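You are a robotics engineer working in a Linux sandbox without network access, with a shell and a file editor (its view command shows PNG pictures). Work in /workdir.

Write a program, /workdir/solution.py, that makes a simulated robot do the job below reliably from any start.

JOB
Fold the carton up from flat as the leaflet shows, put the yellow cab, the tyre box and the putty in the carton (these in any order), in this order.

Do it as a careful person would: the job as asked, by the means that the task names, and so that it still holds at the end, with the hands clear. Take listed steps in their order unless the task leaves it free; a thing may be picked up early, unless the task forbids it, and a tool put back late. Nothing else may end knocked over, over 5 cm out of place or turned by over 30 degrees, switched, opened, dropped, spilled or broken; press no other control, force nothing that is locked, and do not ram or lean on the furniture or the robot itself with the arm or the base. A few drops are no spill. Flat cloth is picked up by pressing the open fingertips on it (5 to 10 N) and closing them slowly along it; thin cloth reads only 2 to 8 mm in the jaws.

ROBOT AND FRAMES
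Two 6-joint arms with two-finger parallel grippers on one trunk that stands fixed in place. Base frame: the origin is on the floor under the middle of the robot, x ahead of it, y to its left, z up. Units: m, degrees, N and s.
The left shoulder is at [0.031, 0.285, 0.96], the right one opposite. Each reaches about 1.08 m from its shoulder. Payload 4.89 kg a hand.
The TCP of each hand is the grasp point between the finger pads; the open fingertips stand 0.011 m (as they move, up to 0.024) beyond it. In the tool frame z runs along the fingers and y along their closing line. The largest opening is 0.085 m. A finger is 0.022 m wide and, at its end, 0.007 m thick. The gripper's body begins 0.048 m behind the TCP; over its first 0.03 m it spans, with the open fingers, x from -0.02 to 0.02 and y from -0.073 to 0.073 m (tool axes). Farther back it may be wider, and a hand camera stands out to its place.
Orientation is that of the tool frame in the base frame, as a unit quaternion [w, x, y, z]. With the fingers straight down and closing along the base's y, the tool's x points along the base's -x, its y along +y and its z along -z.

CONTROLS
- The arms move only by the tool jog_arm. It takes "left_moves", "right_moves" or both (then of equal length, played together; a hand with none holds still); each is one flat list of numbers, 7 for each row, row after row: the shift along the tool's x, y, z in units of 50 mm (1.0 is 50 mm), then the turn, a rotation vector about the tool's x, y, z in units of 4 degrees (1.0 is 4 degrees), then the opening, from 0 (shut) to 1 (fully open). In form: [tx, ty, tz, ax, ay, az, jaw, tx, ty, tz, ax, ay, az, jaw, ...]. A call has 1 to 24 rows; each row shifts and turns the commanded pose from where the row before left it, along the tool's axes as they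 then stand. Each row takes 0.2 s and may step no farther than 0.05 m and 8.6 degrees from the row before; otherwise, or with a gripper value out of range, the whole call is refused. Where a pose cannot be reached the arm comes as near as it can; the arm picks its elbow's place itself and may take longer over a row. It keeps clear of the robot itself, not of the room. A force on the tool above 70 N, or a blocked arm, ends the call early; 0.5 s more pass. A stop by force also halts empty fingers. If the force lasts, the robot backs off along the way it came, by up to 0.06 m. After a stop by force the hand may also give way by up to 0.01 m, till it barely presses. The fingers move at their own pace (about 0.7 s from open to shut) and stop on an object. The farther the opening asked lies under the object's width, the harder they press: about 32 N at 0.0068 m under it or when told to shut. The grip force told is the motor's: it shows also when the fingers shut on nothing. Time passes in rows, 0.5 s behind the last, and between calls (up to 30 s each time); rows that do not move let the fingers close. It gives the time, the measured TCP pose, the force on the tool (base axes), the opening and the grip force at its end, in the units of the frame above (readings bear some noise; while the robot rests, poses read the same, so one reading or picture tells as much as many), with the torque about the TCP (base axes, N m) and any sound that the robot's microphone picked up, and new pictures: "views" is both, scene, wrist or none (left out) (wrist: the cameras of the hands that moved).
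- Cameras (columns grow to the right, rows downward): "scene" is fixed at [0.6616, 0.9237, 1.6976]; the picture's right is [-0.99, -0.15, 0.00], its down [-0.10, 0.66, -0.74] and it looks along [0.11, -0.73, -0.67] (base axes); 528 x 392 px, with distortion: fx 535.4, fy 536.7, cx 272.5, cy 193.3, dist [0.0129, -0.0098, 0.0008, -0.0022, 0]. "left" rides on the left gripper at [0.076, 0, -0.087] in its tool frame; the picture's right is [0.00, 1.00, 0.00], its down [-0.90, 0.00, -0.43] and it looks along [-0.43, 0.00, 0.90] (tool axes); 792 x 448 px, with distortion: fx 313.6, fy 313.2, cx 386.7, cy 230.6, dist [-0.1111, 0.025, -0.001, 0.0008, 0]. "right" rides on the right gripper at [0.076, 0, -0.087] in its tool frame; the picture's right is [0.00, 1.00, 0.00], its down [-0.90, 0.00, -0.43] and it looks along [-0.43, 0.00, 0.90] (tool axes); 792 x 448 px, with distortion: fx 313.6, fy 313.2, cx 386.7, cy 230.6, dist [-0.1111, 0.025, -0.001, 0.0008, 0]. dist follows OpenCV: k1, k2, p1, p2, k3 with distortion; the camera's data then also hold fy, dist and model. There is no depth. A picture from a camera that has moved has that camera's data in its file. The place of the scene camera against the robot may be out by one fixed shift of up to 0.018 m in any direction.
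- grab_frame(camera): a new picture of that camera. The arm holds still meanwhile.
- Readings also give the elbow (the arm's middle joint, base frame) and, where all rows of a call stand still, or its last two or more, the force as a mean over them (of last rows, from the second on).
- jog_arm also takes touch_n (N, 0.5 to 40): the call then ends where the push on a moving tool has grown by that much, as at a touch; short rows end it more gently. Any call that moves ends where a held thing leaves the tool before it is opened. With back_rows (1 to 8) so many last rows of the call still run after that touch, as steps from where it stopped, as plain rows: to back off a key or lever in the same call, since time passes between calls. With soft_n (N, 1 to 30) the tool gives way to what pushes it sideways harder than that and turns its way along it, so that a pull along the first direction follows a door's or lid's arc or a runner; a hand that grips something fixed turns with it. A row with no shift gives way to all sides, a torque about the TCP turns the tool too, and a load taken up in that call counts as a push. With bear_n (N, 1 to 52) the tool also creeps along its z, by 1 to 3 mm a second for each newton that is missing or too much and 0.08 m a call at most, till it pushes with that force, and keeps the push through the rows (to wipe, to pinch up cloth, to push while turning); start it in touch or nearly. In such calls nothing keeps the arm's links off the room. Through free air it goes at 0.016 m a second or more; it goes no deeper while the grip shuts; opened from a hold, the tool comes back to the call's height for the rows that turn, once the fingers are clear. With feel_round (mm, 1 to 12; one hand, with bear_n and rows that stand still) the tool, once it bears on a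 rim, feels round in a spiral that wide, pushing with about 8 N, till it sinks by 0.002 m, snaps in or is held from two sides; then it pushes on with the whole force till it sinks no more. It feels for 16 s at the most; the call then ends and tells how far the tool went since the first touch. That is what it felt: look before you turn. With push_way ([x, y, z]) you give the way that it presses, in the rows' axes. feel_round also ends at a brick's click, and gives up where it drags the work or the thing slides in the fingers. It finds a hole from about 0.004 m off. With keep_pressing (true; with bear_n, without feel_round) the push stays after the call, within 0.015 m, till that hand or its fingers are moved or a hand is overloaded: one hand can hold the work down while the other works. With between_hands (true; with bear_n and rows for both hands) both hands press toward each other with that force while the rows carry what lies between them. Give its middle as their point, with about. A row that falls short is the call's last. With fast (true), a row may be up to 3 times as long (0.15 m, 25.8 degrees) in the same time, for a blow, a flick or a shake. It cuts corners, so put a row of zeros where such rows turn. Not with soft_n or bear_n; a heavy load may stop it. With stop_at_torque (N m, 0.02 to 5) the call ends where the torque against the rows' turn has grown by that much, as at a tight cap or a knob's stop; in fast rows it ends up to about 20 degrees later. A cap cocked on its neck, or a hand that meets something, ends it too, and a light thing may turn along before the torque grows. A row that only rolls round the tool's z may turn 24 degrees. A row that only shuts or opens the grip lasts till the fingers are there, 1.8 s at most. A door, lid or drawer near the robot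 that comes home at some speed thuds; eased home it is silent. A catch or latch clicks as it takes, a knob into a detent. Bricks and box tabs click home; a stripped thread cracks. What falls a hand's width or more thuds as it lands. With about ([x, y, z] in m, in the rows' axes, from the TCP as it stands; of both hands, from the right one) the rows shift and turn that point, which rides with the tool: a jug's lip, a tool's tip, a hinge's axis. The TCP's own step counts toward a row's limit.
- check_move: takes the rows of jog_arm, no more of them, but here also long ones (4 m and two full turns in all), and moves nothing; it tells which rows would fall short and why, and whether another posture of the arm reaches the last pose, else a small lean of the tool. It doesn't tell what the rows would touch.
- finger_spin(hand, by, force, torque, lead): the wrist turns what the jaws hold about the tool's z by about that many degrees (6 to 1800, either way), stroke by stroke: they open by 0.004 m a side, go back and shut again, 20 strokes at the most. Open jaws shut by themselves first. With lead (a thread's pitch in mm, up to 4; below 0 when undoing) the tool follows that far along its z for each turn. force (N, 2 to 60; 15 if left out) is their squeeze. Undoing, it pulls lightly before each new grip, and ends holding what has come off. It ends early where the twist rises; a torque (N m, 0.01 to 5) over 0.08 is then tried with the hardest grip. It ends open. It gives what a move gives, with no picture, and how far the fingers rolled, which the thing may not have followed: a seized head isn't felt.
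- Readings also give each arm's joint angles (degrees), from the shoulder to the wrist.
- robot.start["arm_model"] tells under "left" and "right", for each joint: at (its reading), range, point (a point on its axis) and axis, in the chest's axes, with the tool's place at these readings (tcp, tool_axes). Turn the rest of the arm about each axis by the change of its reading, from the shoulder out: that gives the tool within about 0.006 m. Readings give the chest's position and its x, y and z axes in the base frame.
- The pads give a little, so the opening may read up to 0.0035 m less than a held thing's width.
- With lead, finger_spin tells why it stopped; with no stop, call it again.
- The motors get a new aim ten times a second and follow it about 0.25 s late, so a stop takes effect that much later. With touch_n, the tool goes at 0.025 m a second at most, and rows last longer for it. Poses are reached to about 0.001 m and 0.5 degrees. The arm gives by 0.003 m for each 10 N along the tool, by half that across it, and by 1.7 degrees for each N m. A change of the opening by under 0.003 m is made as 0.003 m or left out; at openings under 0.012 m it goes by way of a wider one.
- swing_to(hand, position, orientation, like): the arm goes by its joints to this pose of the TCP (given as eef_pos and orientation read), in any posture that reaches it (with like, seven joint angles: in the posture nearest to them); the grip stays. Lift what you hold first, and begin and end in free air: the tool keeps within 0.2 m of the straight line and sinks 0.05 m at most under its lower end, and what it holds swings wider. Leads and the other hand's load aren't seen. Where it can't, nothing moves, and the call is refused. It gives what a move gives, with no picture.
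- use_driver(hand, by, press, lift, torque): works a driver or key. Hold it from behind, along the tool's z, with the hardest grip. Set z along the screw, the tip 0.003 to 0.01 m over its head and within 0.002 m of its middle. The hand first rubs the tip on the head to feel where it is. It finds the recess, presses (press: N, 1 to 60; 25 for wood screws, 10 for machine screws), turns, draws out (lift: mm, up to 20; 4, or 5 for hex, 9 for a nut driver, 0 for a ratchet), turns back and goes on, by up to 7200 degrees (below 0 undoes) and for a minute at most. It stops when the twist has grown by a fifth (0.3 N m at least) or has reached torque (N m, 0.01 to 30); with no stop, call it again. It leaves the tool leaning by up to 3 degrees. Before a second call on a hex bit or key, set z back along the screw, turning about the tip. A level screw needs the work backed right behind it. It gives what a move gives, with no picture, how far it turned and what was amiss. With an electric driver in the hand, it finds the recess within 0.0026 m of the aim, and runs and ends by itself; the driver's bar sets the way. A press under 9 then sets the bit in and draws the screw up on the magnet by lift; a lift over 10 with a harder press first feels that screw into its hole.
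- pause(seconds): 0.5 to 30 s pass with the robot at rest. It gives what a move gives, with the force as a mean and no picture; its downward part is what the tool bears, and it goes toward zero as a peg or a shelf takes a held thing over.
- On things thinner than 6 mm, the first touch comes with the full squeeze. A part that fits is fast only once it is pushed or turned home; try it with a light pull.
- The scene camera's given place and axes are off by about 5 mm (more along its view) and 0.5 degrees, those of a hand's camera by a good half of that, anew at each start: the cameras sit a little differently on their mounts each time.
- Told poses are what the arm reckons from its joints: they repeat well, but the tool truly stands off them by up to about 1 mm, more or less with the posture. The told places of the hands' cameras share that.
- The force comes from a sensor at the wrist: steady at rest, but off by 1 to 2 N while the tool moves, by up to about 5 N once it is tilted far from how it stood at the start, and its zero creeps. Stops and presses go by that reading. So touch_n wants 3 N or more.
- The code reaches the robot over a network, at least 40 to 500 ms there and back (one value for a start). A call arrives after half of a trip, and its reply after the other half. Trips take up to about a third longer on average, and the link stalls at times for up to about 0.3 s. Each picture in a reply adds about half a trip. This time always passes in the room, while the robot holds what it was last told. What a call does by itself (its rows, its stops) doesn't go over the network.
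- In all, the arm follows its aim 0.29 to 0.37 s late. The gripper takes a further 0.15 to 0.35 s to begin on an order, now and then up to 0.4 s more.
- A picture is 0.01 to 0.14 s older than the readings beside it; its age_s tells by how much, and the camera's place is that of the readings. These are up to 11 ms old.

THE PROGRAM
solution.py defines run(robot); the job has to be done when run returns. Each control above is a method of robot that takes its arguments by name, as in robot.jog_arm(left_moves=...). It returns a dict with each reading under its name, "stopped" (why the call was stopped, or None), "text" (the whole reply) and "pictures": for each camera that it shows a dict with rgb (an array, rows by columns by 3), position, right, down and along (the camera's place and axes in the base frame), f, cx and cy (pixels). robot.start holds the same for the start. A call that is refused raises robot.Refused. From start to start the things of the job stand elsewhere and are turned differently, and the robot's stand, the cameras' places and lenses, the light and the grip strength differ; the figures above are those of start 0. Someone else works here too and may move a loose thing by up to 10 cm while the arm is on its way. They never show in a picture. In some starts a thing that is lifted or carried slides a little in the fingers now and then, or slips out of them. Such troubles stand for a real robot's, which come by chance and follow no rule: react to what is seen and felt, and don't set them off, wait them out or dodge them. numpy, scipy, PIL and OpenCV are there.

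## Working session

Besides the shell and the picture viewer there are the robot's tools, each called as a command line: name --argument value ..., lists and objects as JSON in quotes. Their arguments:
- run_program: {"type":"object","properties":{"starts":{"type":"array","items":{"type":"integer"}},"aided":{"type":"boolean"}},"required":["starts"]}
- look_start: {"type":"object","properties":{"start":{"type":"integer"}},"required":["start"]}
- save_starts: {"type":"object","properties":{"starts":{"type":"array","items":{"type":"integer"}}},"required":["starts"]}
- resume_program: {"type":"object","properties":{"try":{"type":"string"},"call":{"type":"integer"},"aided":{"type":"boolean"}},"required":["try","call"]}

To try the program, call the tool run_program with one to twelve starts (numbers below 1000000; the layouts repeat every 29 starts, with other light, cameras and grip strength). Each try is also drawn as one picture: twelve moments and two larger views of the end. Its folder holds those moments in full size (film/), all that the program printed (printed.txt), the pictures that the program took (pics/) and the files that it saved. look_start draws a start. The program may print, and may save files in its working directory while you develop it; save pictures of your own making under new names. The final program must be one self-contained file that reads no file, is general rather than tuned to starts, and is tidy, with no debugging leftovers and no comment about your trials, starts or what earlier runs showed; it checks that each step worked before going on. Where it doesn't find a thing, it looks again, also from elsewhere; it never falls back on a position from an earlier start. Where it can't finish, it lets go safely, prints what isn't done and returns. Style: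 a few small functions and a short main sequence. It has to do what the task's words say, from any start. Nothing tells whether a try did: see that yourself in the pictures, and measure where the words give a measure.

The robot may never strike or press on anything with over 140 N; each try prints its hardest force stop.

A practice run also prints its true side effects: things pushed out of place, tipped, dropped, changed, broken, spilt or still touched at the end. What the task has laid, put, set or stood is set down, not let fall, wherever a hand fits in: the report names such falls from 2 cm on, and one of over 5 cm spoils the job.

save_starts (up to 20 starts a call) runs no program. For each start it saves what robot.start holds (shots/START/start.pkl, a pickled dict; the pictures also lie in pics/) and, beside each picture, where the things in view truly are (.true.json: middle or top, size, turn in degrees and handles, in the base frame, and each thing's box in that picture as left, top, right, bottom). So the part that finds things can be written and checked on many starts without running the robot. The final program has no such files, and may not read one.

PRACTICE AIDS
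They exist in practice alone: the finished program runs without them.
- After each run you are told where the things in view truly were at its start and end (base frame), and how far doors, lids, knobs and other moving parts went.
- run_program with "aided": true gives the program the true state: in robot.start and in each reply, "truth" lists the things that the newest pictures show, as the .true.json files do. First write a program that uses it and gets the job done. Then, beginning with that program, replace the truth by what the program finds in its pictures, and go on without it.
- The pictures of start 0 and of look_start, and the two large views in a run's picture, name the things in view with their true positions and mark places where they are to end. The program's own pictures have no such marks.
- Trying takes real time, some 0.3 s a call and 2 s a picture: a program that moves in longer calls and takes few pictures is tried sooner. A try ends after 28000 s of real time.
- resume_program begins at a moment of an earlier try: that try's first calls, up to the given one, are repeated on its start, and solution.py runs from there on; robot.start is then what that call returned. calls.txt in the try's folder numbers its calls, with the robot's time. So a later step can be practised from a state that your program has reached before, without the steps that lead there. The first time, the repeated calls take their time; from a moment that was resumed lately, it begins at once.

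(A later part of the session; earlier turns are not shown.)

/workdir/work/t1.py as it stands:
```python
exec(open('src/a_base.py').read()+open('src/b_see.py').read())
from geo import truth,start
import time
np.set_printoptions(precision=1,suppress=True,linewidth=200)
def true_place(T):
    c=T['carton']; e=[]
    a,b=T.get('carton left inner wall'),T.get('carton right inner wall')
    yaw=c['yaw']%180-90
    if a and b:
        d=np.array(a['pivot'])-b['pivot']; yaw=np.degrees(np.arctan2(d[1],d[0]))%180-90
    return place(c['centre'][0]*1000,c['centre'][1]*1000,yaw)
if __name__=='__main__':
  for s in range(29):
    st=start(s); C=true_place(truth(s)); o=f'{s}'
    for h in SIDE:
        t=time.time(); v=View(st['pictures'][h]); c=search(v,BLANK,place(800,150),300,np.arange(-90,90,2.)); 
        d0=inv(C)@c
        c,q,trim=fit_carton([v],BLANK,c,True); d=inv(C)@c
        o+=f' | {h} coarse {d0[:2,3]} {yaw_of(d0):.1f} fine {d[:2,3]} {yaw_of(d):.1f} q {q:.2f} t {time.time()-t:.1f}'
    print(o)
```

```bash
cd /workdir/work; cat src/f_pack.py src/g_survey.py
```

```text
# ---------------------------------------------------------------- packing

Grasp = namedtuple("Grasp", "goal width free packable")
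SLOTS = {"tyre box": (15.5, 0), "yellow cab": (-53.5, 90), "putty": (69, 90)}  # Y and turn of the hand in the carton


class Bench:
    """What is known of the table and of what lies on it."""

    def __init__(self, views, blank):
        self.edge, self.carton, self.things = find_edge(views, blank), blank, {}
        self.fold_place = fold_place(self.edge)
        spots = [self.fold_place @ place(45, y) for y in range(0, -400, -10)]
        self.pack_place = next(spot for spot in spots if spare_reach("right", tips_at(spot, [0, 69, 120])) > 25)
        self.folded, self.right_edge = False, 0.0

    def notice(self, view, sought=None):
        for name in GOODS:
            new, old = find_thing(view, name, self.edge), self.things.get(name)
            if new and (name == sought or not old or new.doubt < old.doubt or (new.doubt < 4 and apart(new, old) > 25)):
                self.things[name] = new
            elif name == sought:
                self.things.pop(name, None)

    def obstacles(self, name):
        walls = [Thing(self.carton @ place(x, y), np.array([length, width, 66]))
                 for x, y, length, width in ((66.5, 0, 3, 219), (-66.5, 0, 3, 219), (0, 105, 136, 10), (0, -105, 136, 10))]
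        return [thing for other, thing in self.things.items() if other != name] + walls * self.folded

    def work_zone(self):
        """The ground that the carton and the hands need."""
        if self.folded:
            return [Thing(self.carton, np.array([220, 300, 60]))]
        frames = between(self.carton, self.fold_place, np.linspace(0, 1, 12))
        return ([Thing(frame, np.array(size)) for frame in frames for size in ([260, 332, 60], [134, 477, 60])]
                + [Thing(self.fold_place @ place(0, -240), np.array([80, 80, 60])),
                   Thing(self.pack_place, np.array([150, 235, 60]))])


def apart(one, other):
    return norm((one.frame - other.frame)[:2, 3])


def gap(points, things):
    """The least distance from these points to any of these things."""
    least = np.inf
    for thing in things:
        local = np.abs(apply(inv(thing.frame), points) - [0, 0, thing.size[2] / 2])
        if thing.round:
            local[:, :2] = norm(local[:, :2], axis=1)[:, None] * [1, 0]
        least = min(least, norm(np.maximum(local - thing.size / 2, 0), axis=1).min())
    return least


def footprint(thing):
    ticks = np.linspace(-0.5, 0.5, 19)
    points = grid(ticks * thing.size[0], ticks * thing.size[1], 10.0).reshape(-1, 3)
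    return apply(thing.frame, points[norm(points[:, :2], axis=1) <= thing.size[0] / 2] if thing.round else points)


def hand_fits(goal, obstacles):
    """Whether the hand and its camera keep clear of the table and of these things."""
    half, points = goal.opening / 2, []
    for back in range(0, 130, 6):
        x = np.interp(back, [34, 45, 75, 82], [11, 20, 20, 38])
        y = np.interp(back, [0, 12, 28, 46, 80], [half + 7, half + 12, half + 16, half + 33, 73])
        points += product(np.linspace(-x, x, 5), np.linspace(-y, y, 25), [tip_length(goal.opening) - back])
    points = apply(goal.tcp, points + list(product((55, 75, 96), (-25, 0, 25), (-78, -110))))
    return points[:, 2].min() > 4 and gap(points, obstacles) > 3


def best_grasp(bench, name):
    """The right hand's best way to take a thing: free of its neighbours, near upright, across its narrow side."""
    thing, options = bench.things[name], []
    depth = max(thing.size[2] - 26, 13 if name == "tyre box" else 17)
    for yaw in range(0, 360, 15 if thing.round else 90):
        frame, wide = thing.frame @ place(0, 0, yaw), yaw % 180 == 90 and not thing.round
        width, roll = thing.size[int(not wide)], abs(wrapped(yaw_of(frame) - bearing("right", frame[:3, 3])))
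        goals = {tilt: tips_at(frame, [0, 0, depth], hand_axes(-tilt), width) for tilt in range(0, 58, 3)}
        tilts = [tilt for tilt, goal in goals.items() if min(spare_reach("right", backed(goal, d)) for d in (0, 130)) > 8]
        for tilt, room in product(tilts[:1] if roll < 100 else (), (20, 10)):
            goal = Goal(goals[tilt].tcp, min(OPEN, width + room))
            free = hand_fits(goal, bench.obstacles(name))
            cost = 1000 * (not free) + 2 * tilt + 40 * wide - room + roll / 10
            options.append((cost, Grasp(goal, width, free, free and not wide and tilt <= 12)))
    if not options:
        raise Stuck(f"the {name} is out of reach")
    return min(options, key=lambda option: option[0])[1]


def look_round(rig, bench, names):
    """Look over the table, from more places while one of these things is missing; returns the views."""
    views = []
    for x, y in ((860, -200), (700, -200), (620, -30), (800, 0), (620, -380), (800, -380)):
        rig.travel({"right": handy("right", [x, y, 300], 0)}, over=200)
        views.append(rig.look("right"))
        bench.notice(views[-1])
        if len(views) > 1 and all(name in bench.things for name in names):
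            return views
    raise Stuck("not in sight: " + ", ".join(name for name in names if name not in bench.things))


def locate(rig, bench, name):
    """Look at a thing along the fingers' way to it till two looks agree; returns the grasp."""
    before = None
    for back in (130, 95, 120, 85, 130, 100, 115):
        if name not in bench.things:
            look_round(rig, bench, [name])
        rig.travel({"right": lifted(backed(best_grasp(bench, name).goal._replace(opening=OPEN), back), 90)}, over=100)
        bench.notice(rig.look("right"), name)
        thing = bench.things.get(name)
        seen(rig, name, thing)
        if thing and before and apart(thing, before) < 5 and np.all(thing.size == before.size):
            return best_grasp(bench, name)
        before = thing
    raise Stuck(f"the {name} is not to be made out")


def take(rig, grasp):
    """Close the fingers gently on a thing, and lift it."""
    rig.move("right", [backed(grasp.goal, 55)] * 3, step=20)
    rig.move("right", [grasp.goal], step=4, touch_n=6)
    for squeeze in (3, 6):
        rig.move("right", [grasp.goal._replace(opening=grasp.width - squeeze)] * 3)
        note(rig, "grip", "right")
        if rig.grips("right"):
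            rig.carrying = True
            return rig.move("right", [backed(rig.aim["right"], 40)], step=15)
    raise Stuck("the fingers close on nothing")


def lower(rig, goal):
    """Lower what the hand holds till it touches; whether that was down at the goal."""
    goal = goal._replace(opening=rig.aim["right"].opening)
    rig.travel({"right": shifted(goal, [0, 0, 80])}, over=apply(goal.tcp, [0, 0, tip_length(goal.opening)])[2] + 80)
    note(rig, "above", "right")
    rig.play({"right": [shifted(goal, [0, 0, z]) for z in [*range(75, 15, -5), *np.arange(15, -6, -1.5)]]}, touch_n=4)
    note(rig, "down", "right")
    if not rig.grips("right"):
        raise Stuck("the thing has slipped from the fingers")
    return rig.tcp("right")[2, 3] - goal.tcp[2, 3] < 22


def release(rig):
    rig.carrying = False
    rig.move("right", [rig.aim["right"]._replace(opening=min(OPEN, rig.opening("right") + 9))] * 3)
    rig.move("right", [shifted(rig.aim["right"], [0, 0, 40])], step=12)
    rig.rise("right", 100)


def carry(rig, bench, name, grasp, frames):
    """Take a thing to the first of these frames at which it goes down, else back; whether it got there."""
    thing, to_grip, arrived = bench.things[name], inv(grip_frame(grasp.goal.tcp)), False
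    with suppress(Stuck):
        take(rig, grasp)
        arrived = any(lower(rig, Goal(frame @ to_grip @ grasp.goal.tcp, 0)) for frame in frames)
    if rig.carrying and rig.grips("right") and not arrived:
        with suppress(Stuck):
            lower(rig, grasp.goal)
    bench.things[name] = thing._replace(frame=grip_frame(rig.tcp("right")) @ to_grip @ thing.frame)
    release(rig)
    return arrived


def grip_frame(tcp):
    """The frame on the table under the fingertips, with its Y along their closing line."""
    return place(*apply(tcp, [0, 0, 21])[:2], np.degrees(np.arctan2(-tcp[0, 1], tcp[1, 1])))


def set_at(bench, name, grasp, frame):
    """The ground that a thing would take up at a frame, and the goal at which the hand would let go of it."""
    thing, shift = bench.things[name], frame @ inv(grip_frame(grasp.goal.tcp))
    return footprint(thing._replace(frame=shift @ thing.frame)), Goal(shift @ grasp.goal.tcp, grasp.width + 10)


def free_place(bench, name, grasp):
    """A frame near the arm, out of the work zone and away from the other things, to set a thing down at."""
    obstacles, zone, options = bench.obstacles(name), bench.work_zone(), []
    for x, y in product(range(60, 261, 20), np.arange(bench.right_edge + 60, 0, 20)):
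        spot = apply(bench.edge, [x, y, 0])
        frame = place(*spot[:2], bearing("right", spot))
        ground, goal = set_at(bench, name, grasp, frame)
        if spare_reach("right", tips_at(frame, [0, 0, 130])) > 20 and gap(ground, zone) > 15:
            cost = norm((frame - bench.things[name].frame)[:2, 3]) / 10 - min(gap(ground, obstacles), 70)
            options.append((cost, frame, goal._replace(opening=grasp.goal.opening)))
    for _, frame, goal in sorted(options, key=lambda option: option[0]):
        if hand_fits(goal, obstacles):
            return frame
    raise Stuck(f"there is no room to set the {name} down")


def slots(bench, name, grasp):
    """Free frames on the carton's floor to set a thing down at, from its own slot outward."""
    (own_y, own_yaw), obstacles = SLOTS[name], bench.obstacles(name)
    offsets = product(range(-35, 36, 7), range(-147, 148, 7), (0, 90))
    for x, y, yaw in sorted(offsets, key=lambda offset: np.abs(offset) @ [2, 1, 0.3]):
        frame = pose([0, 0, 3]) @ bench.carton @ place(x, own_y + y, abs(own_yaw - yaw))
        ground, goal = set_at(bench, name, grasp, frame)
        within = np.all(np.abs(apply(inv(bench.carton), ground)[:, :2]) < [64, 99])
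        if within and gap(ground, obstacles) > 0.5 and hand_fits(goal, obstacles):
            yield frame


def move_aside(rig, bench, name, grasp):
    """Set a thing down at a free place or, where the fingers have no room to take it, its nearest neighbour."""
    if not grasp.free:
        thing = bench.things[name]
        name = min(set(bench.things) - {name}, key=lambda other: apart(bench.things[other], thing))
        grasp = locate(rig, bench, name)
    if not grasp.free:
        raise Stuck(f"there is no room for the fingers round the {name}")
    carry(rig, bench, name, grasp, [free_place(bench, name, grasp)])


def clear_the_way(rig, bench):
    """Move what lies in the work zone, or too far off to be packed from there."""
    for name in sorted(GOODS, key=lambda name: norm(bench.things[name].frame[:2, 3])):
        for _ in range(5):
            grasp = locate(rig, bench, name)
            if grasp.packable and gap(footprint(bench.things[name]), bench.work_zone()) > 8:
                break
            move_aside(rig, bench, name, grasp)
        else:
            raise Stuck(f"the {name} cannot be moved out of the way")


def inside(bench, thing):
    return bool(thing) and bool(np.all(np.abs((inv(bench.carton) @ thing.frame)[:2, 3]) < [55, 88]))


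def pack(rig, bench, name):
    """One try at setting a thing down in the carton; whether it is to stay as it lies now."""
    grasp = locate(rig, bench, name)
    if grasp.packable:
        return carry(rig, bench, name, grasp, islice(slots(bench, name, grasp), 4))
    if not grasp.free and inside(bench, bench.things[name]):
        return True
    move_aside(rig, bench, name, grasp)
    return False


def pack_goods(rig, bench):
    """Pack the goods till one look shows them all in the carton."""
    tries = {name: [] for name in GOODS}
    while True:
        bench.carton, view = look_over(rig, "right", bench.carton, ())
        missing = [name for name in GOODS if tries[name][-1:] != [True] or not inside(bench, find_thing(view, name, bench.edge))]
        hopeful = [name for name in missing if len(tries[name]) < 6]
        if not missing:
            return
        if not hopeful:
            raise Stuck("not in the carton: " + ", ".join(missing))
        tries[hopeful[0]].append(pack(rig, bench, hopeful[0]))


# ---------------------------------------------------------------- the job

def find_blank(rig):
    for x, y in ((700, 250), (800, 150), (700, 50)):
        rig.travel({"left": handy("left", [x, y, 300], 0)})
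        view = rig.look("left")
        blank, share, _ = fit_frame([view], BLANK, search(view, BLANK, place(800, 150), 300, np.arange(-90, 90, 2)))
        if share > 0.4:
            return blank
    raise Stuck("the flat carton is not in sight")


def calibrate(rig, hand, blank):
    """Learn how a hand's camera really sits, from three looks at the flat carton; returns its place and the views."""
    views, point = [], blank[:3, 3] + [0, -60 * (hand == "right"), 210]
    for roll in (-70, 0, 70):
        rig.travel({hand: handy(hand, point, bearing(hand, point) + roll)}, over=210)
        views.append(rig.look(hand))
    blank = search(views[1], BLANK, blank, 130, np.arange(-40, 41, 2))
    blank, share, rig.trim[hand] = fit_frame(views, BLANK, blank, (12, 6, 3), calibrate=True)
    if share < 0.4:
        raise Stuck("the flat carton is not to be made out")
    return blank, views


def survey(rig):
    """Find the carton, the table's edges and the goods."""
    rig.travel({"right": handy("right", [650, -300, 300], 0)})
    blank, left_views = calibrate(rig, "left", find_blank(rig))
    rig.travel({"left": handy("left", [620, 440, 300], 0)})
    blank, right_views = calibrate(rig, "right", blank)
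    bench = Bench(left_views + right_views, blank)
    views = look_round(rig, bench, GOODS)
    known = min((inv(bench.edge) @ thing.frame)[1, 3] for thing in bench.things.values())
    bench.right_edge = find_right_edge(views, bench.edge, known)
    return bench


def withdraw(rig):
    """Set down what is held, and draw both hands back along their fingers and up."""
    rig.sync(*SIDE)
    if rig.carrying and rig.grips("right"):
        rig.play({"right": [shifted(rig.aim["right"], [0, 0, -rig.tips("right")[2]])]}, step=3, touch_n=4)
        release(rig)
    rig.carrying = False
    rig.play({hand: [backed(rig.aim[hand], 40)] for hand in SIDE}, step=8)
    rig.play({hand: [lifted(rig.aim[hand], 150)] for hand in SIDE})


def run(robot):
    rig, left_to_do = Rig(robot), "folding the carton and packing it"
    try:
        bench = survey(rig)
        clear_the_way(rig, bench)
        bench.carton = fold_carton(rig, bench.carton, bench.fold_place)
        bench.folded, left_to_do = True, "packing the carton"
        bench.carton, _ = bring(rig, "right", bench.carton, bench.pack_place, (), -30, 30)
        pack_goods(rig, bench)
        print("The carton is folded, and the cab, the tyre box and the putty are in it.")
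    except (Stuck, robot.Refused) as trouble:
        print(f"Not done: {left_to_do} ({trouble}).")
    with suppress(Stuck, robot.Refused):
        withdraw(rig)
```

```bash
cd /workdir/runs; cat 036_start56/log.txt | cut -c1-200; ls 036_start56 036_start56/pics; cat ../work/t12.py; cat ../work/data.py; cat ../work/t8.py
```

```text
!! STUCK the flat carton is not in sight run:1230 < run:1132 < survey:1221 < survey:1108 < find_blank:1089
[7] TROUBLE left: tip [ -72.8 -144.5  300.3] F [ 0.7 -0.3 -0.3] w 85.1 g 0.1 
[7] TROUBLE right: tip [  47.5 -477.8  300.1] F [-0.2  0.4  0.1] w 85.1 g 0.1 
[11] end: tip [ -72.8 -144.6  340.1] F [ 0.4 -0.1 -0.2] w 85.1 g 0.1 C(832.0,144.0,-28.0) 
FINAL tyre box (142.2,-248.3,91.0) 0.758 0
FINAL yellow cab (275.7,-220.3,-20.0) 0.767 0
FINAL putty (297.2,-343.7,133.0) 0.759 0
036_start56:
calls.txt
film
film.png
log.txt
pics
printed.txt
solution.py
v003.pkl
v005.pkl
v007.pkl
v010.pkl
v011.pkl

036_start56/pics:
000_left.json
000_left.png
000_right.json
000_right.png
000_scene.json
000_scene.png
003_left.json
003_left.png
006_left.json
006_left.png
008_left.json
008_left.png
012_left.json
012_left.png
013_right.json
013_right.png
from t8 import *
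run=sys.argv[1]; tr=trims(run); d=load(f'/workdir/runs/{run}/v{sys.argv[2]}.pkl'); v=View(d['pic'],tr[d['hand']])
cv2.imwrite('v.png',cv2.resize(np.clip(v.rgb,0,255).astype(np.uint8)[...,::-1],None,fx=2,fy=2,interpolation=cv2.INTER_CUBIC))
import glob,pickle,cv2,numpy as np
def load(f):
    d=pickle.load(open(f,'rb')); d['pic']['rgb']=cv2.imdecode(d['png'],1); d['file']=f; return d
def views(run,tag=None):
    D=[load(f) for f in sorted(glob.glob(f'/workdir/runs/{run}/v*.pkl'))]
    return [d for d in D if tag is None or d['tag'] in tag]
exec(open('src/a_base.py').read()+open('src/b_see.py').read()+open('src/c_things.py').read())
from data import *
from t1 import true_place
import warnings,sys,time; warnings.filterwarnings('ignore')
np.set_printoptions(precision=1,suppress=True,linewidth=200)
def trims(run):
    D=views(run,('calib',)); res={}
    for h in SIDE:
        V=[View(d['pic']) for d in D if d['hand']==h]
        V=V[1:4] if h=='left' else V[:3]
        if V: _,q,res[h]=fit_frame(V,BLANK,true_place(D[1]['T']),(12,6,3),True); print(run,h,'calib share',round(q,2))
    return res
def cart(T):
    c=T['carton']; return place(c['centre'][0]*1000,c['centre'][1]*1000,c['yaw']%180-90)
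def flat(T):
    c=T['carton']; res=[]
    for n in('carton left outer wall','carton right outer wall'):
        t=T[n]
        if t['now']<15: res.append(1 if t['pivot'][1]>c['centre'][1] else -1)
    return res
if __name__=='__main__':
  for run in sys.argv[1:]:
    tr=trims(run)
    for d in views(run,('over',)):
        v=View(d['pic'],tr[d['hand']]); C=cart(d['T']); fl=flat(d['T']); P=end_marks(*fl) or TRAY
        F,q,_=fit_frame([v],P,C,(8,3)); e=inv(C)@F
        t=time.time(); G,q2,_=fit_frame([v],P,search(v,P,C@place(20,-30,5),130,np.arange(-40,41,2))); t=time.time()-t; e2=inv(C)@G
        bad=0
        for dx,dy,da in[(0,17,0),(0,-17,0),(0,10,0),(0,-10,0),(14,0,0),(-14,0,0),(0,30,0),(0,-30,0),(0,0,8),(12,12,0)]:
            H,q3,_=fit_frame([v],P,C@place(dx,dy,da),(8,3))
            if norm((inv(C)@H)[:2,3])>4: bad=max(bad,q3)
        print(d['file'][-8:-4],d['hand'][0],fl,f'q{q:.2f} {e[:2,3]} {yaw_of(e):.1f} | search q{q2:.2f} {e2[:2,3]} {yaw_of(e2):.1f} {t:.1f}s | false {bad:.2f}')
```

```bash
cd /workdir/runs; tail -25 036_start47/log.txt | cut -c1-220; echo; tail -42 036_start51/log.txt | cut -c1-220
```

```text
edge (601.3,215.6,-0.1) right -404 fold (643.3,210.5,-0.1) pack (688.2,130.4,-0.1) {'left': array([3.4, 1.5, 1.1, 0. , 0.1, 0. ]), 'right': array([ 1. ,  0.4, -4.6, -0.2,  0. ,  0.2])}
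[20] t=40.6 seen tyre box (704.1,-144.2,133.4) h36 d2.7 err [0.4 3.6] 0 tilt 0
[20] t=40.6 seen yellow cab (809.2,-124.5,110.2) h54 d2.2 err [-2.1  1.6] -1 tilt 0
[20] t=40.6 seen putty (947.3,-198.3,-37.7) h38 d2.2 err [-0.2 -4.7] 0 tilt 0
[22] t=44.0 seen tyre box (704.9,-141.5,132.3) h36 d1.9 err [1.8 1.2] -1 tilt 0
[24] t=46.4 seen tyre box (705.2,-140.8,132.1) h36 d1.6 err [2.2 0.5] -1 tilt 0
[26] t=52.6 seen yellow cab (809.8,-124.5,110.9) h54 d1.6 err [-2.3  1.1] -0 tilt 0
[28] t=55.0 seen yellow cab (809.8,-124.5,111.1) h54 d1.5 err [-2.3  1.1] 0 tilt 0
[30] t=59.8 seen putty (948.7,-198.1,-41.8) h38 d1.4 err [-0.3 -3.3] 0 tilt 0
[32] t=62.4 seen putty (948.4,-198.5,-0.5) h38 d1.3 err [ 0.1 -3.6] 0 tilt 0
[34] t=66.2 look left (802.2,215.2,41.9) err (-0.4,-0.7,-0.1)
[43] t=86.8 look left (664.3,201.2,9.0) err (0.3,0.1,-0.0)
[51] t=101.8 look left (648.0,209.7,1.8) err (-0.0,-0.3,-0.1)
[59] t=115.8 look left (643.3,210.3,0.0) err (0.3,-0.7,-0.1)
[71] t=148.6 look right (644.0,210.4,0.2) err (-1.0,0.4,0.0)
[71] walls {-1: 0, 1: 0}: tip [  0.1 261.2 168.7] F [-0.7 -2.   0. ] w 0.0 g 30.4 C(645.0,210.0,0.2) wB=25 wF=1
!! STUCK a hand does not get to its place fold_carton:818 < fold_walls:779 < fold_wall:655 < reach_under:627 < travel:523
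[76] TROUBLE left: tip [-148.    54.2    4.6] F [-2.   2.2  1. ] w 0.0 g 30.7 
[76] TROUBLE right: tip [  7.  -45.3   3.3] F [-7.3 -4.9 29.8] w 0.0 g 27.3 
[80] end: tip [-146.8   56.   122.6] F [-2.   2.2  0.8] w 0.0 g 30.9 C(646.0,209.0,0.0) wB=25 wF=1
FINAL tyre box (61.0,-351.0,133.0) 0.758 0
FINAL yellow cab (164.0,-331.0,111.0) 0.767 0
FINAL putty (306.0,-407.0,-84.0) 0.759 0

[111] walls {-1: 0, 1: 0}: tip [ -0.4 261.5 169.8] F [-0.1 -0.3  0.9] w 0.0 g 26.3 C(697.0,212.0,0.6) wB=24 wF=1
[117] wall held: tip [-41.5  49.   40.6] F [-3.4 -0.3  1.8] w 0.0 g 26.3 C(700.0,213.0,0.0) wB=24 wF=133
[124] t=259.4 look right (699.2,213.1,-0.1) err (0.2,1.1,0.4)
[124] walls {-1: np.int64(77), 1: 0}: tip [ -6.9 261.6 168.3] F [-0.2 -0.   0.5] w 0.0 g 27.0 C(699.0,212.0,-0.5) wB=24 wF=77
[130] wall held: tip [39.6 49.9 40.6] F [3.8 0.1 1.6] w 0.0 g 25.8 C(699.0,213.0,0.0) eLB=-1 eRB=-1 wB=135 wF=77
[137] t=292.7 look right (699.9,213.2,0.0) err (0.9,0.2,0.3)
[137] walls {-1: np.int64(77), 1: np.int64(79)}: tip [ -1.  258.9 170.9] F [0.1 0.1 0.8] w 0.0 g 26.3 C(699.0,213.0,-0.3) eLB=-1 eRB=-1 wB=78 wF=77
[139] t=294.9 look right (699.7,213.2,0.0) err (0.7,0.2,0.3)
[139] ears [-1, 1]: tip [ -0.6 260.  169.8] F [ 0.  -0.3  0.7] w 0.0 g 26.4 C(699.0,213.0,-0.3) eLB=-1 eRB=-1 wB=78 wF=77
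[145] ear held: tip [-42.4  79.   44.2] F [1.  0.9 0.9] w 0.0 g 26.2 C(700.0,213.0,-1.0) eLB=-1 eLF=142 eRB=-1 wB=78 wF=73
[150] ear held: tip [36.9 80.9 42.9] F [-0.8  1.1  0.4] w 0.0 g 26.0 C(700.0,213.0,-1.0) eLB=138 eLF=83 eRB=-1 wB=76 wF=71
[157] t=345.9 look right (700.6,213.2,-0.4) err (0.6,1.2,0.3)
[157] ears []: tip [ -3.  261.5 170.2] F [-0.3  0.3  0.5] w 0.0 g 26.0 C(700.0,212.0,-0.6) eLB=80 eLF=83 eRB=-1 wB=74 wF=71
[159] t=349.1 look left (699.7,213.7,-0.5) err (-0.4,1.7,0.1)
[159] ears [-1, 1]: tip [   1.8 -258.4  168.8] F [0.4 1.  1.2] w 0.0 g 23.8 C(700.0,212.0,-0.6) eLB=80 eLF=83 eRB=-1 wB=74 wF=71
[165] ear held: tip [-48.5 -77.6  46.5] F [ 0.8 -0.1  0.7] w 0.0 g 25.0 C(701.0,213.0,0.0) eLB=80 eLF=83 eRB=-1 eRF=147 wB=74 wF=71
[170] ear held: tip [ 40.8 -79.   44.8] F [ 0.5 -0.2  0.8] w 0.0 g 24.2 C(701.0,213.0,0.0) eLB=80 eLF=83 eRB=142 eRF=86 wB=73 wF=69
[177] t=399.8 look left (701.2,213.8,-0.2) err (0.2,0.8,0.1)
[177] ears []: tip [  -3.1 -258.9  170.1] F [0.5 0.6 0.7] w 0.0 g 24.3 C(701.0,213.0,-0.3) eLB=80 eLF=83 eRB=83 eRF=86 wB=72 wF=69
[179] t=402.2 look left (701.0,214.1,-0.2) err (0.0,1.1,0.1)
[183] under: tip [ -63.1 -213.8  -20.6] F [-0.9 -0.5  0.8] w 0.0 g 24.1 C(701.0,213.0,0.0) eLB=80 eLF=83 eRB=83 eRF=86 wB=72 wF=69
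[184] top: tip [ -56.7 -137.7   99. ] F [-1.1 -1.7  1.1] w 0.0 g 24.0 C(702.0,213.0,0.0) R1=77 R2=5 R3=4 eLB=80 eLF=83 eRB=85 eRF=86 wB=72 wF=69
[185] lifted: tip [ -86.5 -212.9   13.8] F [-0.4 -0.6  1. ] w 0.0 g 24.6 C(702.0,213.0,0.0) R1=39 R2=1 R3=1 eLB=80 eLF=83 eRB=83 eRF=86 wB=72 wF=69
[187] up: tip [  -1.1 -120.8  112.9] F [ 0.6 -0.2  0.6] w 0.0 g 24.3 C(702.0,213.0,0.0) R1=86 R2=5 R3=4 eLB=80 eLF=83 eRB=88 eRF=88 wB=72 wF=69
[188] over: tip [ -0.  -70.4  76.8] F [0.4 1.6 7.4] w 0.0 g 24.0 C(702.0,213.0,0.0) R1=96 R2=35 R3=36 eLB=80 eLF=83 eRB=108 eRF=110 wB=71 wF=69
   [189] STOP stopped in row 4 (left hand): the held thing left the tool; the commanded pose is now the measured one
[194] walls in: tip [ -0.3 109.8  60. ] F [ 0.5 -0.2  6.6] w 52.9 g 0.5 C(702.0,213.0,0.0) R1=91 R2=44 R3=36 eLB=79 eLF=82 eRB=94 eRF=94 wB=86 wF=86
[195] open: tip [  0.5 -90.5  77. ] F [0.9 0.8 2.8] w 40.7 g 0.1 C(702.0,213.0,-0.2) R1=87 R2=47 R3=36 eLB=79 eLF=82 eRB=89 eRF=89 wB=86
[196] low: tip [   1.5 -108.5   31. ] F [-3.5  2.  25. ] w 54.4 g 16.2 C(702.0,231.0,0.0) R1=90 R2=96 R3=64 eLB=80 eLF=95 eRB=92 eRF=92 wB=86 wF=87
[201] squeezed: tip [   1.6 -109.6   30.4] F [ 0.6 10.4 21.2] w 54.8 g 16.7 C(702.0,225.0,0.0) R1=89 R2=98 R3=63 eLB=80 eLF=87 eRB=90 eRF=90 wB=86 wF=89
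   [205] STOP stopped in row 3 (right hand): the held thing left the tool; the commanded pose is now the measured one
[207] tucked: tip [  -2.5 -115.7   91. ] F [ 0.5  0.4 -0.1] w 39.2 g 0.1 C(699.0,225.0,1.0) R1=90 R2=70 R3=108 eLB=80 eLF=86 eRB=90 eRF=90 wB=84 wF=90
[212] ridge: tip [  -0.3 -115.1   60.4] F [-4.6 -4.  21.1] w 0.0 g 24.1 C(699.0,227.0,1.0) R1=90 R2=69 R3=109 eLB=80 eLF=83 eRB=91 eRF=90 wB=84 wF=84
[218] ridge: tip [ -35.9 -116.    60.3] F [-5.4 -5.5 25.9] w 0.0 g 23.6 C(700.0,228.0,0.8) R1=90 R2=69 R3=109 eLB=80 eLF=83 eRB=91 eRF=91 wB=84 wF=84
[224] ridge: tip [  33.8 -116.5   60. ] F [-3.7 -1.3 24.6] w 0.0 g 23.9 C(700.0,228.0,0.8) R1=90 R2=69 R3=108 eLB=80 eLF=83 eRB=91 eRF=91 wB=84 wF=84
!! STUCK an end's tabs do not click home run:1230 < run:1134 < fold_carton:821 < fold_end:812 < lock_end:767
[226] TROUBLE left: tip [  7.2 246.  171.5] F [ 0.3  0.1 -0.2] w 0.0 g 25.8 
[226] TROUBLE right: tip [  33.2 -117.1   85.8] F [0.8 0.1 0. ] w 0.0 g 24.5 
[230] end: tip [  7.7 259.1 209.4] F [-0.5  0.1  0.2] w 0.0 g 26.1 C(700.0,228.0,1.0) R1=90 R2=70 R3=108 eLB=80 eLF=83 eRB=90 eRF=90 wB=84 wF=84
FINAL tyre box (206.3,-434.8,13.0) 0.758 0
FINAL yellow cab (169.4,-313.1,-158.0) 0.767 0
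FINAL putty (29.1,-331.6,130.0) 0.759 0
```

```bash
cd /workdir/runs; for d in 03[4-6]_*; do echo "== $d"; grep -E "^\[[0-9]+\] (over|walls in|open|low|squeezed|tucked):" $d/log.txt | sed -E 's/ e[LR][BF]=[-0-9]+//g; s/ g [0-9.]+//' | head -6 | cut -c1-150; done
```

```text
== 034_start10
[164] over: tip [ -2.1 -71.3  78.1] F [-1.3  1.1  6.3] w 0.0 C(752.0,159.0,0.0) R1=96 R2=37 R3=31 wB=70 wF=69
[170] walls in: tip [ -2.3 107.6  60.6] F [-0.1  0.2  5.9] w 53.6 C(752.0,159.0,0.0) R1=91 R2=45 R3=32 wB=85 wF=86
[171] open: tip [ -1.9 -91.7  78.5] F [0.1 0.9 0.9] w 40.3 C(752.0,159.0,0.2) R1=88 R2=49 R3=31 wF=87
[172] low: tip [ -1.4 -94.4  16.4] F [-1.   0.7  1.9] w 33.9 C(752.0,159.0,0.0) R1=90 R2=99 R3=54 wB=86 wF=87
[177] squeezed: tip [  -2.3 -105.    15.7] F [ 0.4 -3.6 -0.4] w 9.6 C(752.0,158.0,0.2) R1=90 R2=72 R3=108 wF=88
[182] tucked: tip [  -2.6 -103.1   92.9] F [-0.8 -0.2 -0.5] w 40.0 C(752.0,158.0,0.2) R1=90 R2=79 R3=101 wF=88
== 034_start12
== 034_start22
[203] over: tip [ -1.1 -71.1  77.9] F [-0.6  1.4  7.5] w 0.0 C(700.0,215.0,-1.0) R1=96 R2=38 R3=31 wB=71 wF=70
[209] walls in: tip [ -0.7 107.4  60.6] F [-0.1  0.5  5.5] w 53.2 C(700.0,216.0,-1.0) R1=91 R2=46 R3=31 wB=86 wF=86
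[210] open: tip [ -2.  -92.8  77.8] F [0.1 0.9 2.8] w 40.7 C(700.0,216.0,-0.6) R1=87 R2=51 R3=30 wF=86
[211] low: tip [ -0.6 -94.6  15.8] F [-0.3  0.9  2.5] w 34.0 C(700.0,216.0,-1.0) R1=90 R2=99 R3=55 wB=86 wF=86
[216] squeezed: tip [  -0.6 -104.4   15.1] F [-0.1 -3.   0.2] w 9.2 C(700.0,215.0,-1.0) R1=90 R2=72 R3=108 wB=86 wF=86
[221] tucked: tip [  -1.3 -103.8   92.3] F [ 0.1 -0.7  0.1] w 40.7 C(700.0,215.0,-0.6) R1=90 R2=79 R3=101 wF=86
== 034_start28
[181] over: tip [ -3.1 -72.9  78. ] F [0.3 1.3 6.8] w 0.0 C(634.0,211.0,-43.0) R1=96 R2=38 R3=29 wB=71 wF=69
[187] walls in: tip [  0.6 108.1  60.3] F [-0.6  0.4  7.2] w 52.5 C(634.0,210.0,-43.0) R1=91 R2=48 R3=29 wB=86 wF=85
[188] open: tip [ -3.6 -91.7  78.1] F [0.6 0.8 1.8] w 43.2 C(634.0,210.0,-43.4) R1=89 R2=51 R3=28 wF=86
[189] low: tip [ -4.5 -94.8  16. ] F [0.5 2.  1.8] w 34.3 C(634.0,210.0,-43.0) R1=90 R2=99 R3=54 wB=88 wF=87
[197] squeezed: tip [  -2.4 -105.5   12.8] F [-0.1  0.4 -0.1] w 9.6 C(634.0,210.0,-44.0) R1=90 R2=79 R3=102 wB=84 wF=85
[202] tucked: tip [  -2.1 -105.2   90.5] F [ 0.7  0.4 -0.5] w 40.3 C(633.0,210.0,-43.8) R1=90 R2=79 R3=100 wF=85
== 035_start12
== 035_start29
[168] over: tip [ -0.8 -71.6  78.4] F [1.4 1.9 7.4] w 0.0 C(651.0,213.0,-1.0) R1=96 R2=38 R3=30 wB=71 wF=69
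[174] walls in: tip [  0.8 109.2  59.5] F [0.  0.3 6.2] w 51.8 C(651.0,213.0,0.0) R1=90 R2=47 R3=31 wB=87 wF=88
[175] open: tip [ -1.5 -92.3  78.5] F [0.5 0.6 0.9] w 43.2 C(651.0,213.0,-0.6) R1=88 R2=51 R3=29 wF=89
[176] low: tip [ -2.9 -94.4  16.4] F [0.3 2.4 1.1] w 33.9 C(651.0,213.0,0.0) R1=90 R2=100 R3=55 wB=88 wF=89
[181] squeezed: tip [  -1.8 -104.5   16.5] F [-0.3 -2.2  2.7] w 9.3 C(651.0,213.0,-1.0) R1=90 R2=71 R3=110 wB=89 wF=90
[186] tucked: tip [  -2.1 -103.8   92.6] F [ 0.1  0.1 -0.3] w 40.3 C(651.0,213.0,-1.0) R1=90 R2=78 R3=102 wF=89
== 035_start38
[146] over: tip [ -2.4 -71.8  77.3] F [-0.7  1.1  7.1] w 0.0 C(652.0,215.0,0.0) R1=96 R2=36 R3=33 wB=70 wF=69
[152] walls in: tip [ -1.8 107.6  60.3] F [ 0.9 -1.4  7.4] w 53.4 C(652.0,215.0,0.0) R1=91 R2=44 R3=33 wB=84 wF=85
[153] open: tip [ -1.9 -92.2  77.8] F [1.2 0.7 2.4] w 41.0 C(652.0,215.0,-0.2) R1=88 R2=48 R3=32 wF=86
[154] low: tip [ -2.7 -94.8  15.5] F [-0.4  0.9  1.5] w 34.3 C(652.0,215.0,0.0) R1=90 R2=99 R3=55 wB=86 wF=87
[159] squeezed: tip [  -2.7 -104.5   15.5] F [-0.6 -3.  -0.2] w 9.4 C(652.0,213.0,-0.2) R1=90 R2=70 R3=110 wF=87
[164] tucked: tip [  -2.2 -102.8   92.2] F [-0.3  0.2 -0.5] w 39.8 C(652.0,213.0,-0.2) R1=90 R2=78 R3=101 wF=87
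== 035_start42
[190] over: tip [ -0.2 -71.1  77.2] F [0.3 1.  6.4] w 0.0 C(651.0,213.0,-1.0) R1=96 R2=34 R3=38 wB=70 wF=70
[196] walls in: tip [  0.5 107.8  59.4] F [0.7 0.5 7.2] w 51.6 C(651.0,213.0,-1.0) R1=90 R2=43 R3=37 wB=87 wF=86
[197] open: tip [ -0.4 -91.1  77.8] F [-0.1  0.2  1.8] w 43.2 C(651.0,213.0,-0.6) R1=88 R2=46 R3=36 wF=87
[198] low: tip [  0.  -93.3  15.6] F [-0.6  1.1  1.7] w 34.4 C(651.0,213.0,-1.0) R1=90 R2=99 R3=54 wB=88 wF=87
[204] squeezed: tip [  -2.4 -105.3   14.3] F [-0.5 -0.7  2. ] w 9.2 C(652.0,213.0,-1.0) R1=90 R2=77 R3=103 wB=86 wF=84
[209] tucked: tip [  -2.  -104.7   90.4] F [-0.4 -0.  -0.4] w 40.4 C(652.0,213.0,-1.0) R1=90 R2=77 R3=102 wB=86
== 035_start43
[239] over: tip [  0.7 -71.8  79.1] F [0.  1.6 6.5] w 0.0 C(649.0,210.0,0.0) R1=96 R2=39 R3=26 wB=71 wF=69
[245] walls in: tip [  0.9 108.8  60.4] F [-0.2 -0.3  5.9] w 53.6 C(649.0,210.0,0.0) R1=91 R2=47 R3=28 wB=85 wF=84
[246] open: tip [  0.1 -91.9  78.6] F [-0.5  1.1  2.8] w 40.9 C(649.0,210.0,0.4) R1=88 R2=51 R3=27 wF=85
[247] low: tip [  0.8 -94.6  16.3] F [0.4 1.  1.7] w 34.1 C(649.0,210.0,0.0) R1=90 R2=98 R3=56 wB=86 wF=86
[252] squeezed: tip [   0.8 -105.1   16. ] F [ 0.1 -3.3  1.3] w 9.6 C(649.0,210.0,0.0) R1=90 R2=71 R3=109 wB=86 wF=86
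[257] tucked: tip [  -0.7 -104.7   93.3] F [ 0.2  0.2 -0.5] w 40.3 C(650.0,210.0,0.2) R1=90 R2=77 R3=102 wB=86
== 035_start51
== 035_start52
[167] over: tip [  0.3 -71.5  78.1] F [-1.8  1.3  7.9] w 0.0 C(750.0,162.0,0.0) R1=97 R2=37 R3=30 wB=70 wF=68
[173] walls in: tip [  0.8 107.1  59.9] F [-0.1  0.8  7.9] w 51.6 C(750.0,163.0,0.0) R1=90 R2=48 R3=30 wB=87 wF=86
[174] open: tip [  0.3 -92.9  77.8] F [0.1 0.7 1.8] w 42.8 C(750.0,163.0,0.4) R1=87 R2=52 R3=30 wB=88
[175] low: tip [  0.  -94.5  16.1] F [-0.5  1.8  2.3] w 34.0 C(750.0,162.0,0.0) R1=90 R2=100 R3=55 wB=88 wF=87
[180] squeezed: tip [  -0.2 -105.5   16.9] F [-0.2  0.3 -0.3] w 9.2 C(750.0,163.0,0.0) R1=90 R2=71 R3=109 wB=89 wF=88
[185] tucked: tip [  -0.7 -104.5   93.3] F [-0.6  0.3 -0.4] w 40.4 C(750.0,163.0,0.2) R1=90 R2=78 R3=101 wB=89
== 035_start53
== 036_start12
[158] over: tip [  1.  -71.6  78. ] F [-0.1  1.2  8. ] w 0.0 C(652.0,213.0,-1.0) R1=96 R2=37 R3=31 wB=70 wF=68
[164] walls in: tip [ -1.2 107.5  60.2] F [0.3 0.7 7.1] w 52.8 C(652.0,213.0,-1.0) R1=91 R2=46 R3=30 wB=84 wF=84
[165] open: tip [  0.4 -92.3  79. ] F [0.3 0.3 2.5] w 43.5 C(652.0,213.0,-0.4) R1=89 R2=49 R3=29 wB=85
[166] low: tip [  1.5 -94.7  16.8] F [-0.1  1.   2.5] w 34.0 C(652.0,213.0,-1.0) R1=90 R2=98 R3=55 wB=86 wF=86
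[171] squeezed: tip [   1.9 -105.5   16.7] F [ 0.6 -0.6  2.5] w 9.2 C(652.0,214.0,-1.0) R1=90 R2=70 R3=110 wB=86 wF=86
[176] tucked: tip [   0.2 -104.8   93.1] F [-0.2 -0.4  0.3] w 40.5 C(652.0,214.0,-0.6) R1=90 R2=77 R3=102 wB=86
== 036_start30
[147] over: tip [ -0.5 -73.1  78.3] F [0.1 0.1 7.4] w 0.0 C(653.0,214.0,0.0) R1=96 R2=41 R3=26 wB=72 wF=69
[153] walls in: tip [  0.6 106.7  60.6] F [0.6 0.9 6.9] w 52.8 C(653.0,214.0,0.0) R1=90 R2=51 R3=25 wB=86 wF=86
[154] open: tip [ -0.5 -93.3  78.1] F [0.5 0.5 2.8] w 43.7 C(653.0,214.0,-0.2) R1=89 R2=54 R3=24 wF=87
[155] low: tip [ -0.6 -95.6  16.5] F [-0.6  0.8  1.7] w 33.9 C(653.0,214.0,0.0) R1=90 R2=99 R3=54 wB=87 wF=87
[160] squeezed: tip [  -0.6 -105.3   15.6] F [ 1.  -3.7  0.1] w 9.5 C(653.0,213.0,0.0) R1=90 R2=72 R3=108 wB=87 wF=87
[165] tucked: tip [  -0.  -104.9   92.6] F [-0.7 -0.   0.5] w 39.5 C(653.0,213.0,-0.2) R1=90 R2=79 R3=100 wB=87
== 036_start39
[177] over: tip [ -2.2 -70.2  78.4] F [-1.4  1.9  7. ] w 0.0 C(743.0,163.0,1.0) R1=96 R2=40 R3=27 wB=71 wF=69
[183] walls in: tip [ -0.4 108.6  60.3] F [1.5 0.5 5.3] w 53.6 C(743.0,164.0,1.0) R1=91 R2=49 R3=27 wB=85 wF=86
[184] open: tip [ -2.  -91.6  78. ] F [0.  1.4 1.9] w 43.2 C(743.0,164.0,1.0) R1=88 R2=53 R3=26 wF=86
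[185] low: tip [ -2.1 -94.4  15.9] F [0.3 1.9 2. ] w 34.5 C(743.0,164.0,1.0) R1=90 R2=98 R3=55 wB=86 wF=86
[192] squeezed: tip [  -2.4 -104.5   13.1] F [-0.8  0.1  0.7] w 9.7 C(743.0,163.0,1.0) R1=90 R2=80 R3=100 wB=87 wF=86
[197] tucked: tip [  -3.5 -103.6   90.3] F [ 0.1  0.7 -0.1] w 40.5 C(743.0,163.0,1.4) R1=90 R2=80 R3=99 wB=88
== 036_start47
== 036_start49
[150] over: tip [  1.4 -71.6  77.5] F [1.6 1.9 6.4] w 0.0 C(649.0,212.0,0.0) R1=95 R2=37 R3=35 wB=71 wF=70
[156] walls in: tip [  1.  108.9  59.8] F [-0.6  0.6  6. ] w 51.5 C(649.0,212.0,0.0) R1=90 R2=45 R3=34 wB=88 wF=88
[157] open: tip [  1.1 -91.6  77.4] F [1.2 0.6 2.5] w 40.6 C(649.0,212.0,0.2) R1=87 R2=49 R3=34 wB=89
[158] low: tip [   1.9 -108.4   31.1] F [-3.1  1.6 24.9] w 53.8 C(650.0,229.0,0.0) R1=90 R2=99 R3=60 wB=88 wF=90
[163] squeezed: tip [   2.  -109.1   30.9] F [-1.2  8.4 22.4] w 54.4 C(650.0,222.0,0.0) R1=90 R2=99 R3=60 wB=88 wF=91
[168] tucked: tip [  0.9 -91.3  91.8] F [-0.5  2.  -2. ] w 45.4 C(649.0,199.0,0.2) L1=17 L2=2 R1=90 R2=78 R3=101 wF=90
== 036_start51
[188] over: tip [ -0.  -70.4  76.8] F [0.4 1.6 7.4] w 0.0 C(702.0,213.0,0.0) R1=96 R2=35 R3=36 wB=71 wF=69
[194] walls in: tip [ -0.3 109.8  60. ] F [ 0.5 -0.2  6.6] w 52.9 C(702.0,213.0,0.0) R1=91 R2=44 R3=36 wB=86 wF=86
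[195] open: tip [  0.5 -90.5  77. ] F [0.9 0.8 2.8] w 40.7 C(702.0,213.0,-0.2) R1=87 R2=47 R3=36 wB=86
[196] low: tip [   1.5 -108.5   31. ] F [-3.5  2.  25. ] w 54.4 C(702.0,231.0,0.0) R1=90 R2=96 R3=64 wB=86 wF=87
[201] squeezed: tip [   1.6 -109.6   30.4] F [ 0.6 10.4 21.2] w 54.8 C(702.0,225.0,0.0) R1=89 R2=98 R3=63 wB=86 wF=89
[207] tucked: tip [  -2.5 -115.7   91. ] F [ 0.5  0.4 -0.1] w 39.2 C(699.0,225.0,1.0) R1=90 R2=70 R3=108 wB=84 wF=90
== 036_start53
[163] over: tip [  0.2 -72.6  78.8] F [-0.8  1.2  7.7] w 0.0 C(702.0,212.0,0.0) R1=96 R2=39 R3=28 wB=71 wF=68
[169] walls in: tip [  0.1 107.7  60.4] F [1.5 0.1 5.6] w 51.9 C(702.0,212.0,0.0) R1=91 R2=48 R3=28 wB=85 wF=84
[170] open: tip [  0.1 -92.5  78.7] F [ 1.1 -0.3  1.9] w 43.3 C(702.0,212.0,0.2) R1=89 R2=52 R3=27 wB=86
[171] low: tip [  0.8 -95.5  16.8] F [0.7 1.4 2.1] w 33.9 C(702.0,212.0,0.0) R1=90 R2=98 R3=57 wB=86 wF=86
[176] squeezed: tip [   1.2 -104.1   16.3] F [ 0.4 -3.6  0.8] w 9.7 C(702.0,210.0,0.0) R1=90 R2=72 R3=109 wB=86 wF=86
[181] tucked: tip [   0.1 -103.2   93.5] F [ 0.9 -0.6 -0.5] w 41.0 C(702.0,210.0,0.4) R1=90 R2=78 R3=102 wB=86
== 036_start54
[180] over: tip [  1.2 -70.9  77.1] F [1.3 0.9 7.2] w 0.0 C(698.0,214.0,0.0) R1=96 R2=35 R3=34 wB=70 wF=69
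[186] walls in: tip [  0.2 108.8  60.5] F [-0.7 -0.3  6.9] w 52.8 C(698.0,214.0,0.0) R1=91 R2=44 R3=34 wB=85 wF=85
[187] open: tip [  0.7 -91.2  76.9] F [0.1 0.8 2.1] w 40.4 C(698.0,214.0,0.4) R1=88 R2=48 R3=34 wB=86
[188] low: tip [  1.3 -94.5  15.5] F [0.  1.4 1.8] w 34.0 C(698.0,214.0,0.0) R1=90 R2=98 R3=57 wB=86 wF=86
[193] squeezed: tip [   1.6 -104.1   15.5] F [ 0.2 -2.7 -0.4] w 9.2 C(697.0,213.0,0.0) R1=90 R2=71 R3=109 wB=86 wF=86
[198] tucked: tip [   0.9 -102.8   91.8] F [ 0.2 -0.1 -0.7] w 39.6 C(698.0,213.0,0.2) R1=90 R2=78 R3=101 wB=86
== 036_start56
== 036_start57
[178] over: tip [ -2.4 -71.8  77.6] F [0.3 0.8 7.4] w 0.0 C(633.0,212.0,-44.0) R1=95 R2=37 R3=34 wB=71 wF=70
[184] walls in: tip [ -0.1 108.3  60.5] F [-1.6 -0.7  7.1] w 53.2 C(633.0,212.0,-44.0) R1=90 R2=46 R3=33 wB=86 wF=86
[185] open: tip [ -2.5 -92.1  78.3] F [-0.3  0.1  2.4] w 40.4 C(633.0,212.0,-44.1) R1=88 R2=49 R3=33 wF=87
[186] low: tip [ -2.3 -95.   16.1] F [-0.5  0.5  2.2] w 34.0 C(633.0,212.0,-44.0) R1=90 R2=99 R3=56 wB=88 wF=88
[191] squeezed: tip [  -1.2 -104.    15.6] F [-0.  -3.7 -0.2] w 9.2 C(631.0,211.0,-44.4) R1=90 R2=71 R3=109 wF=87
[196] tucked: tip [  -2.  -103.    93.1] F [-0.1 -0.8  0. ] w 40.4 C(631.0,211.0,-44.4) R1=90 R2=79 R3=101 wF=87
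```

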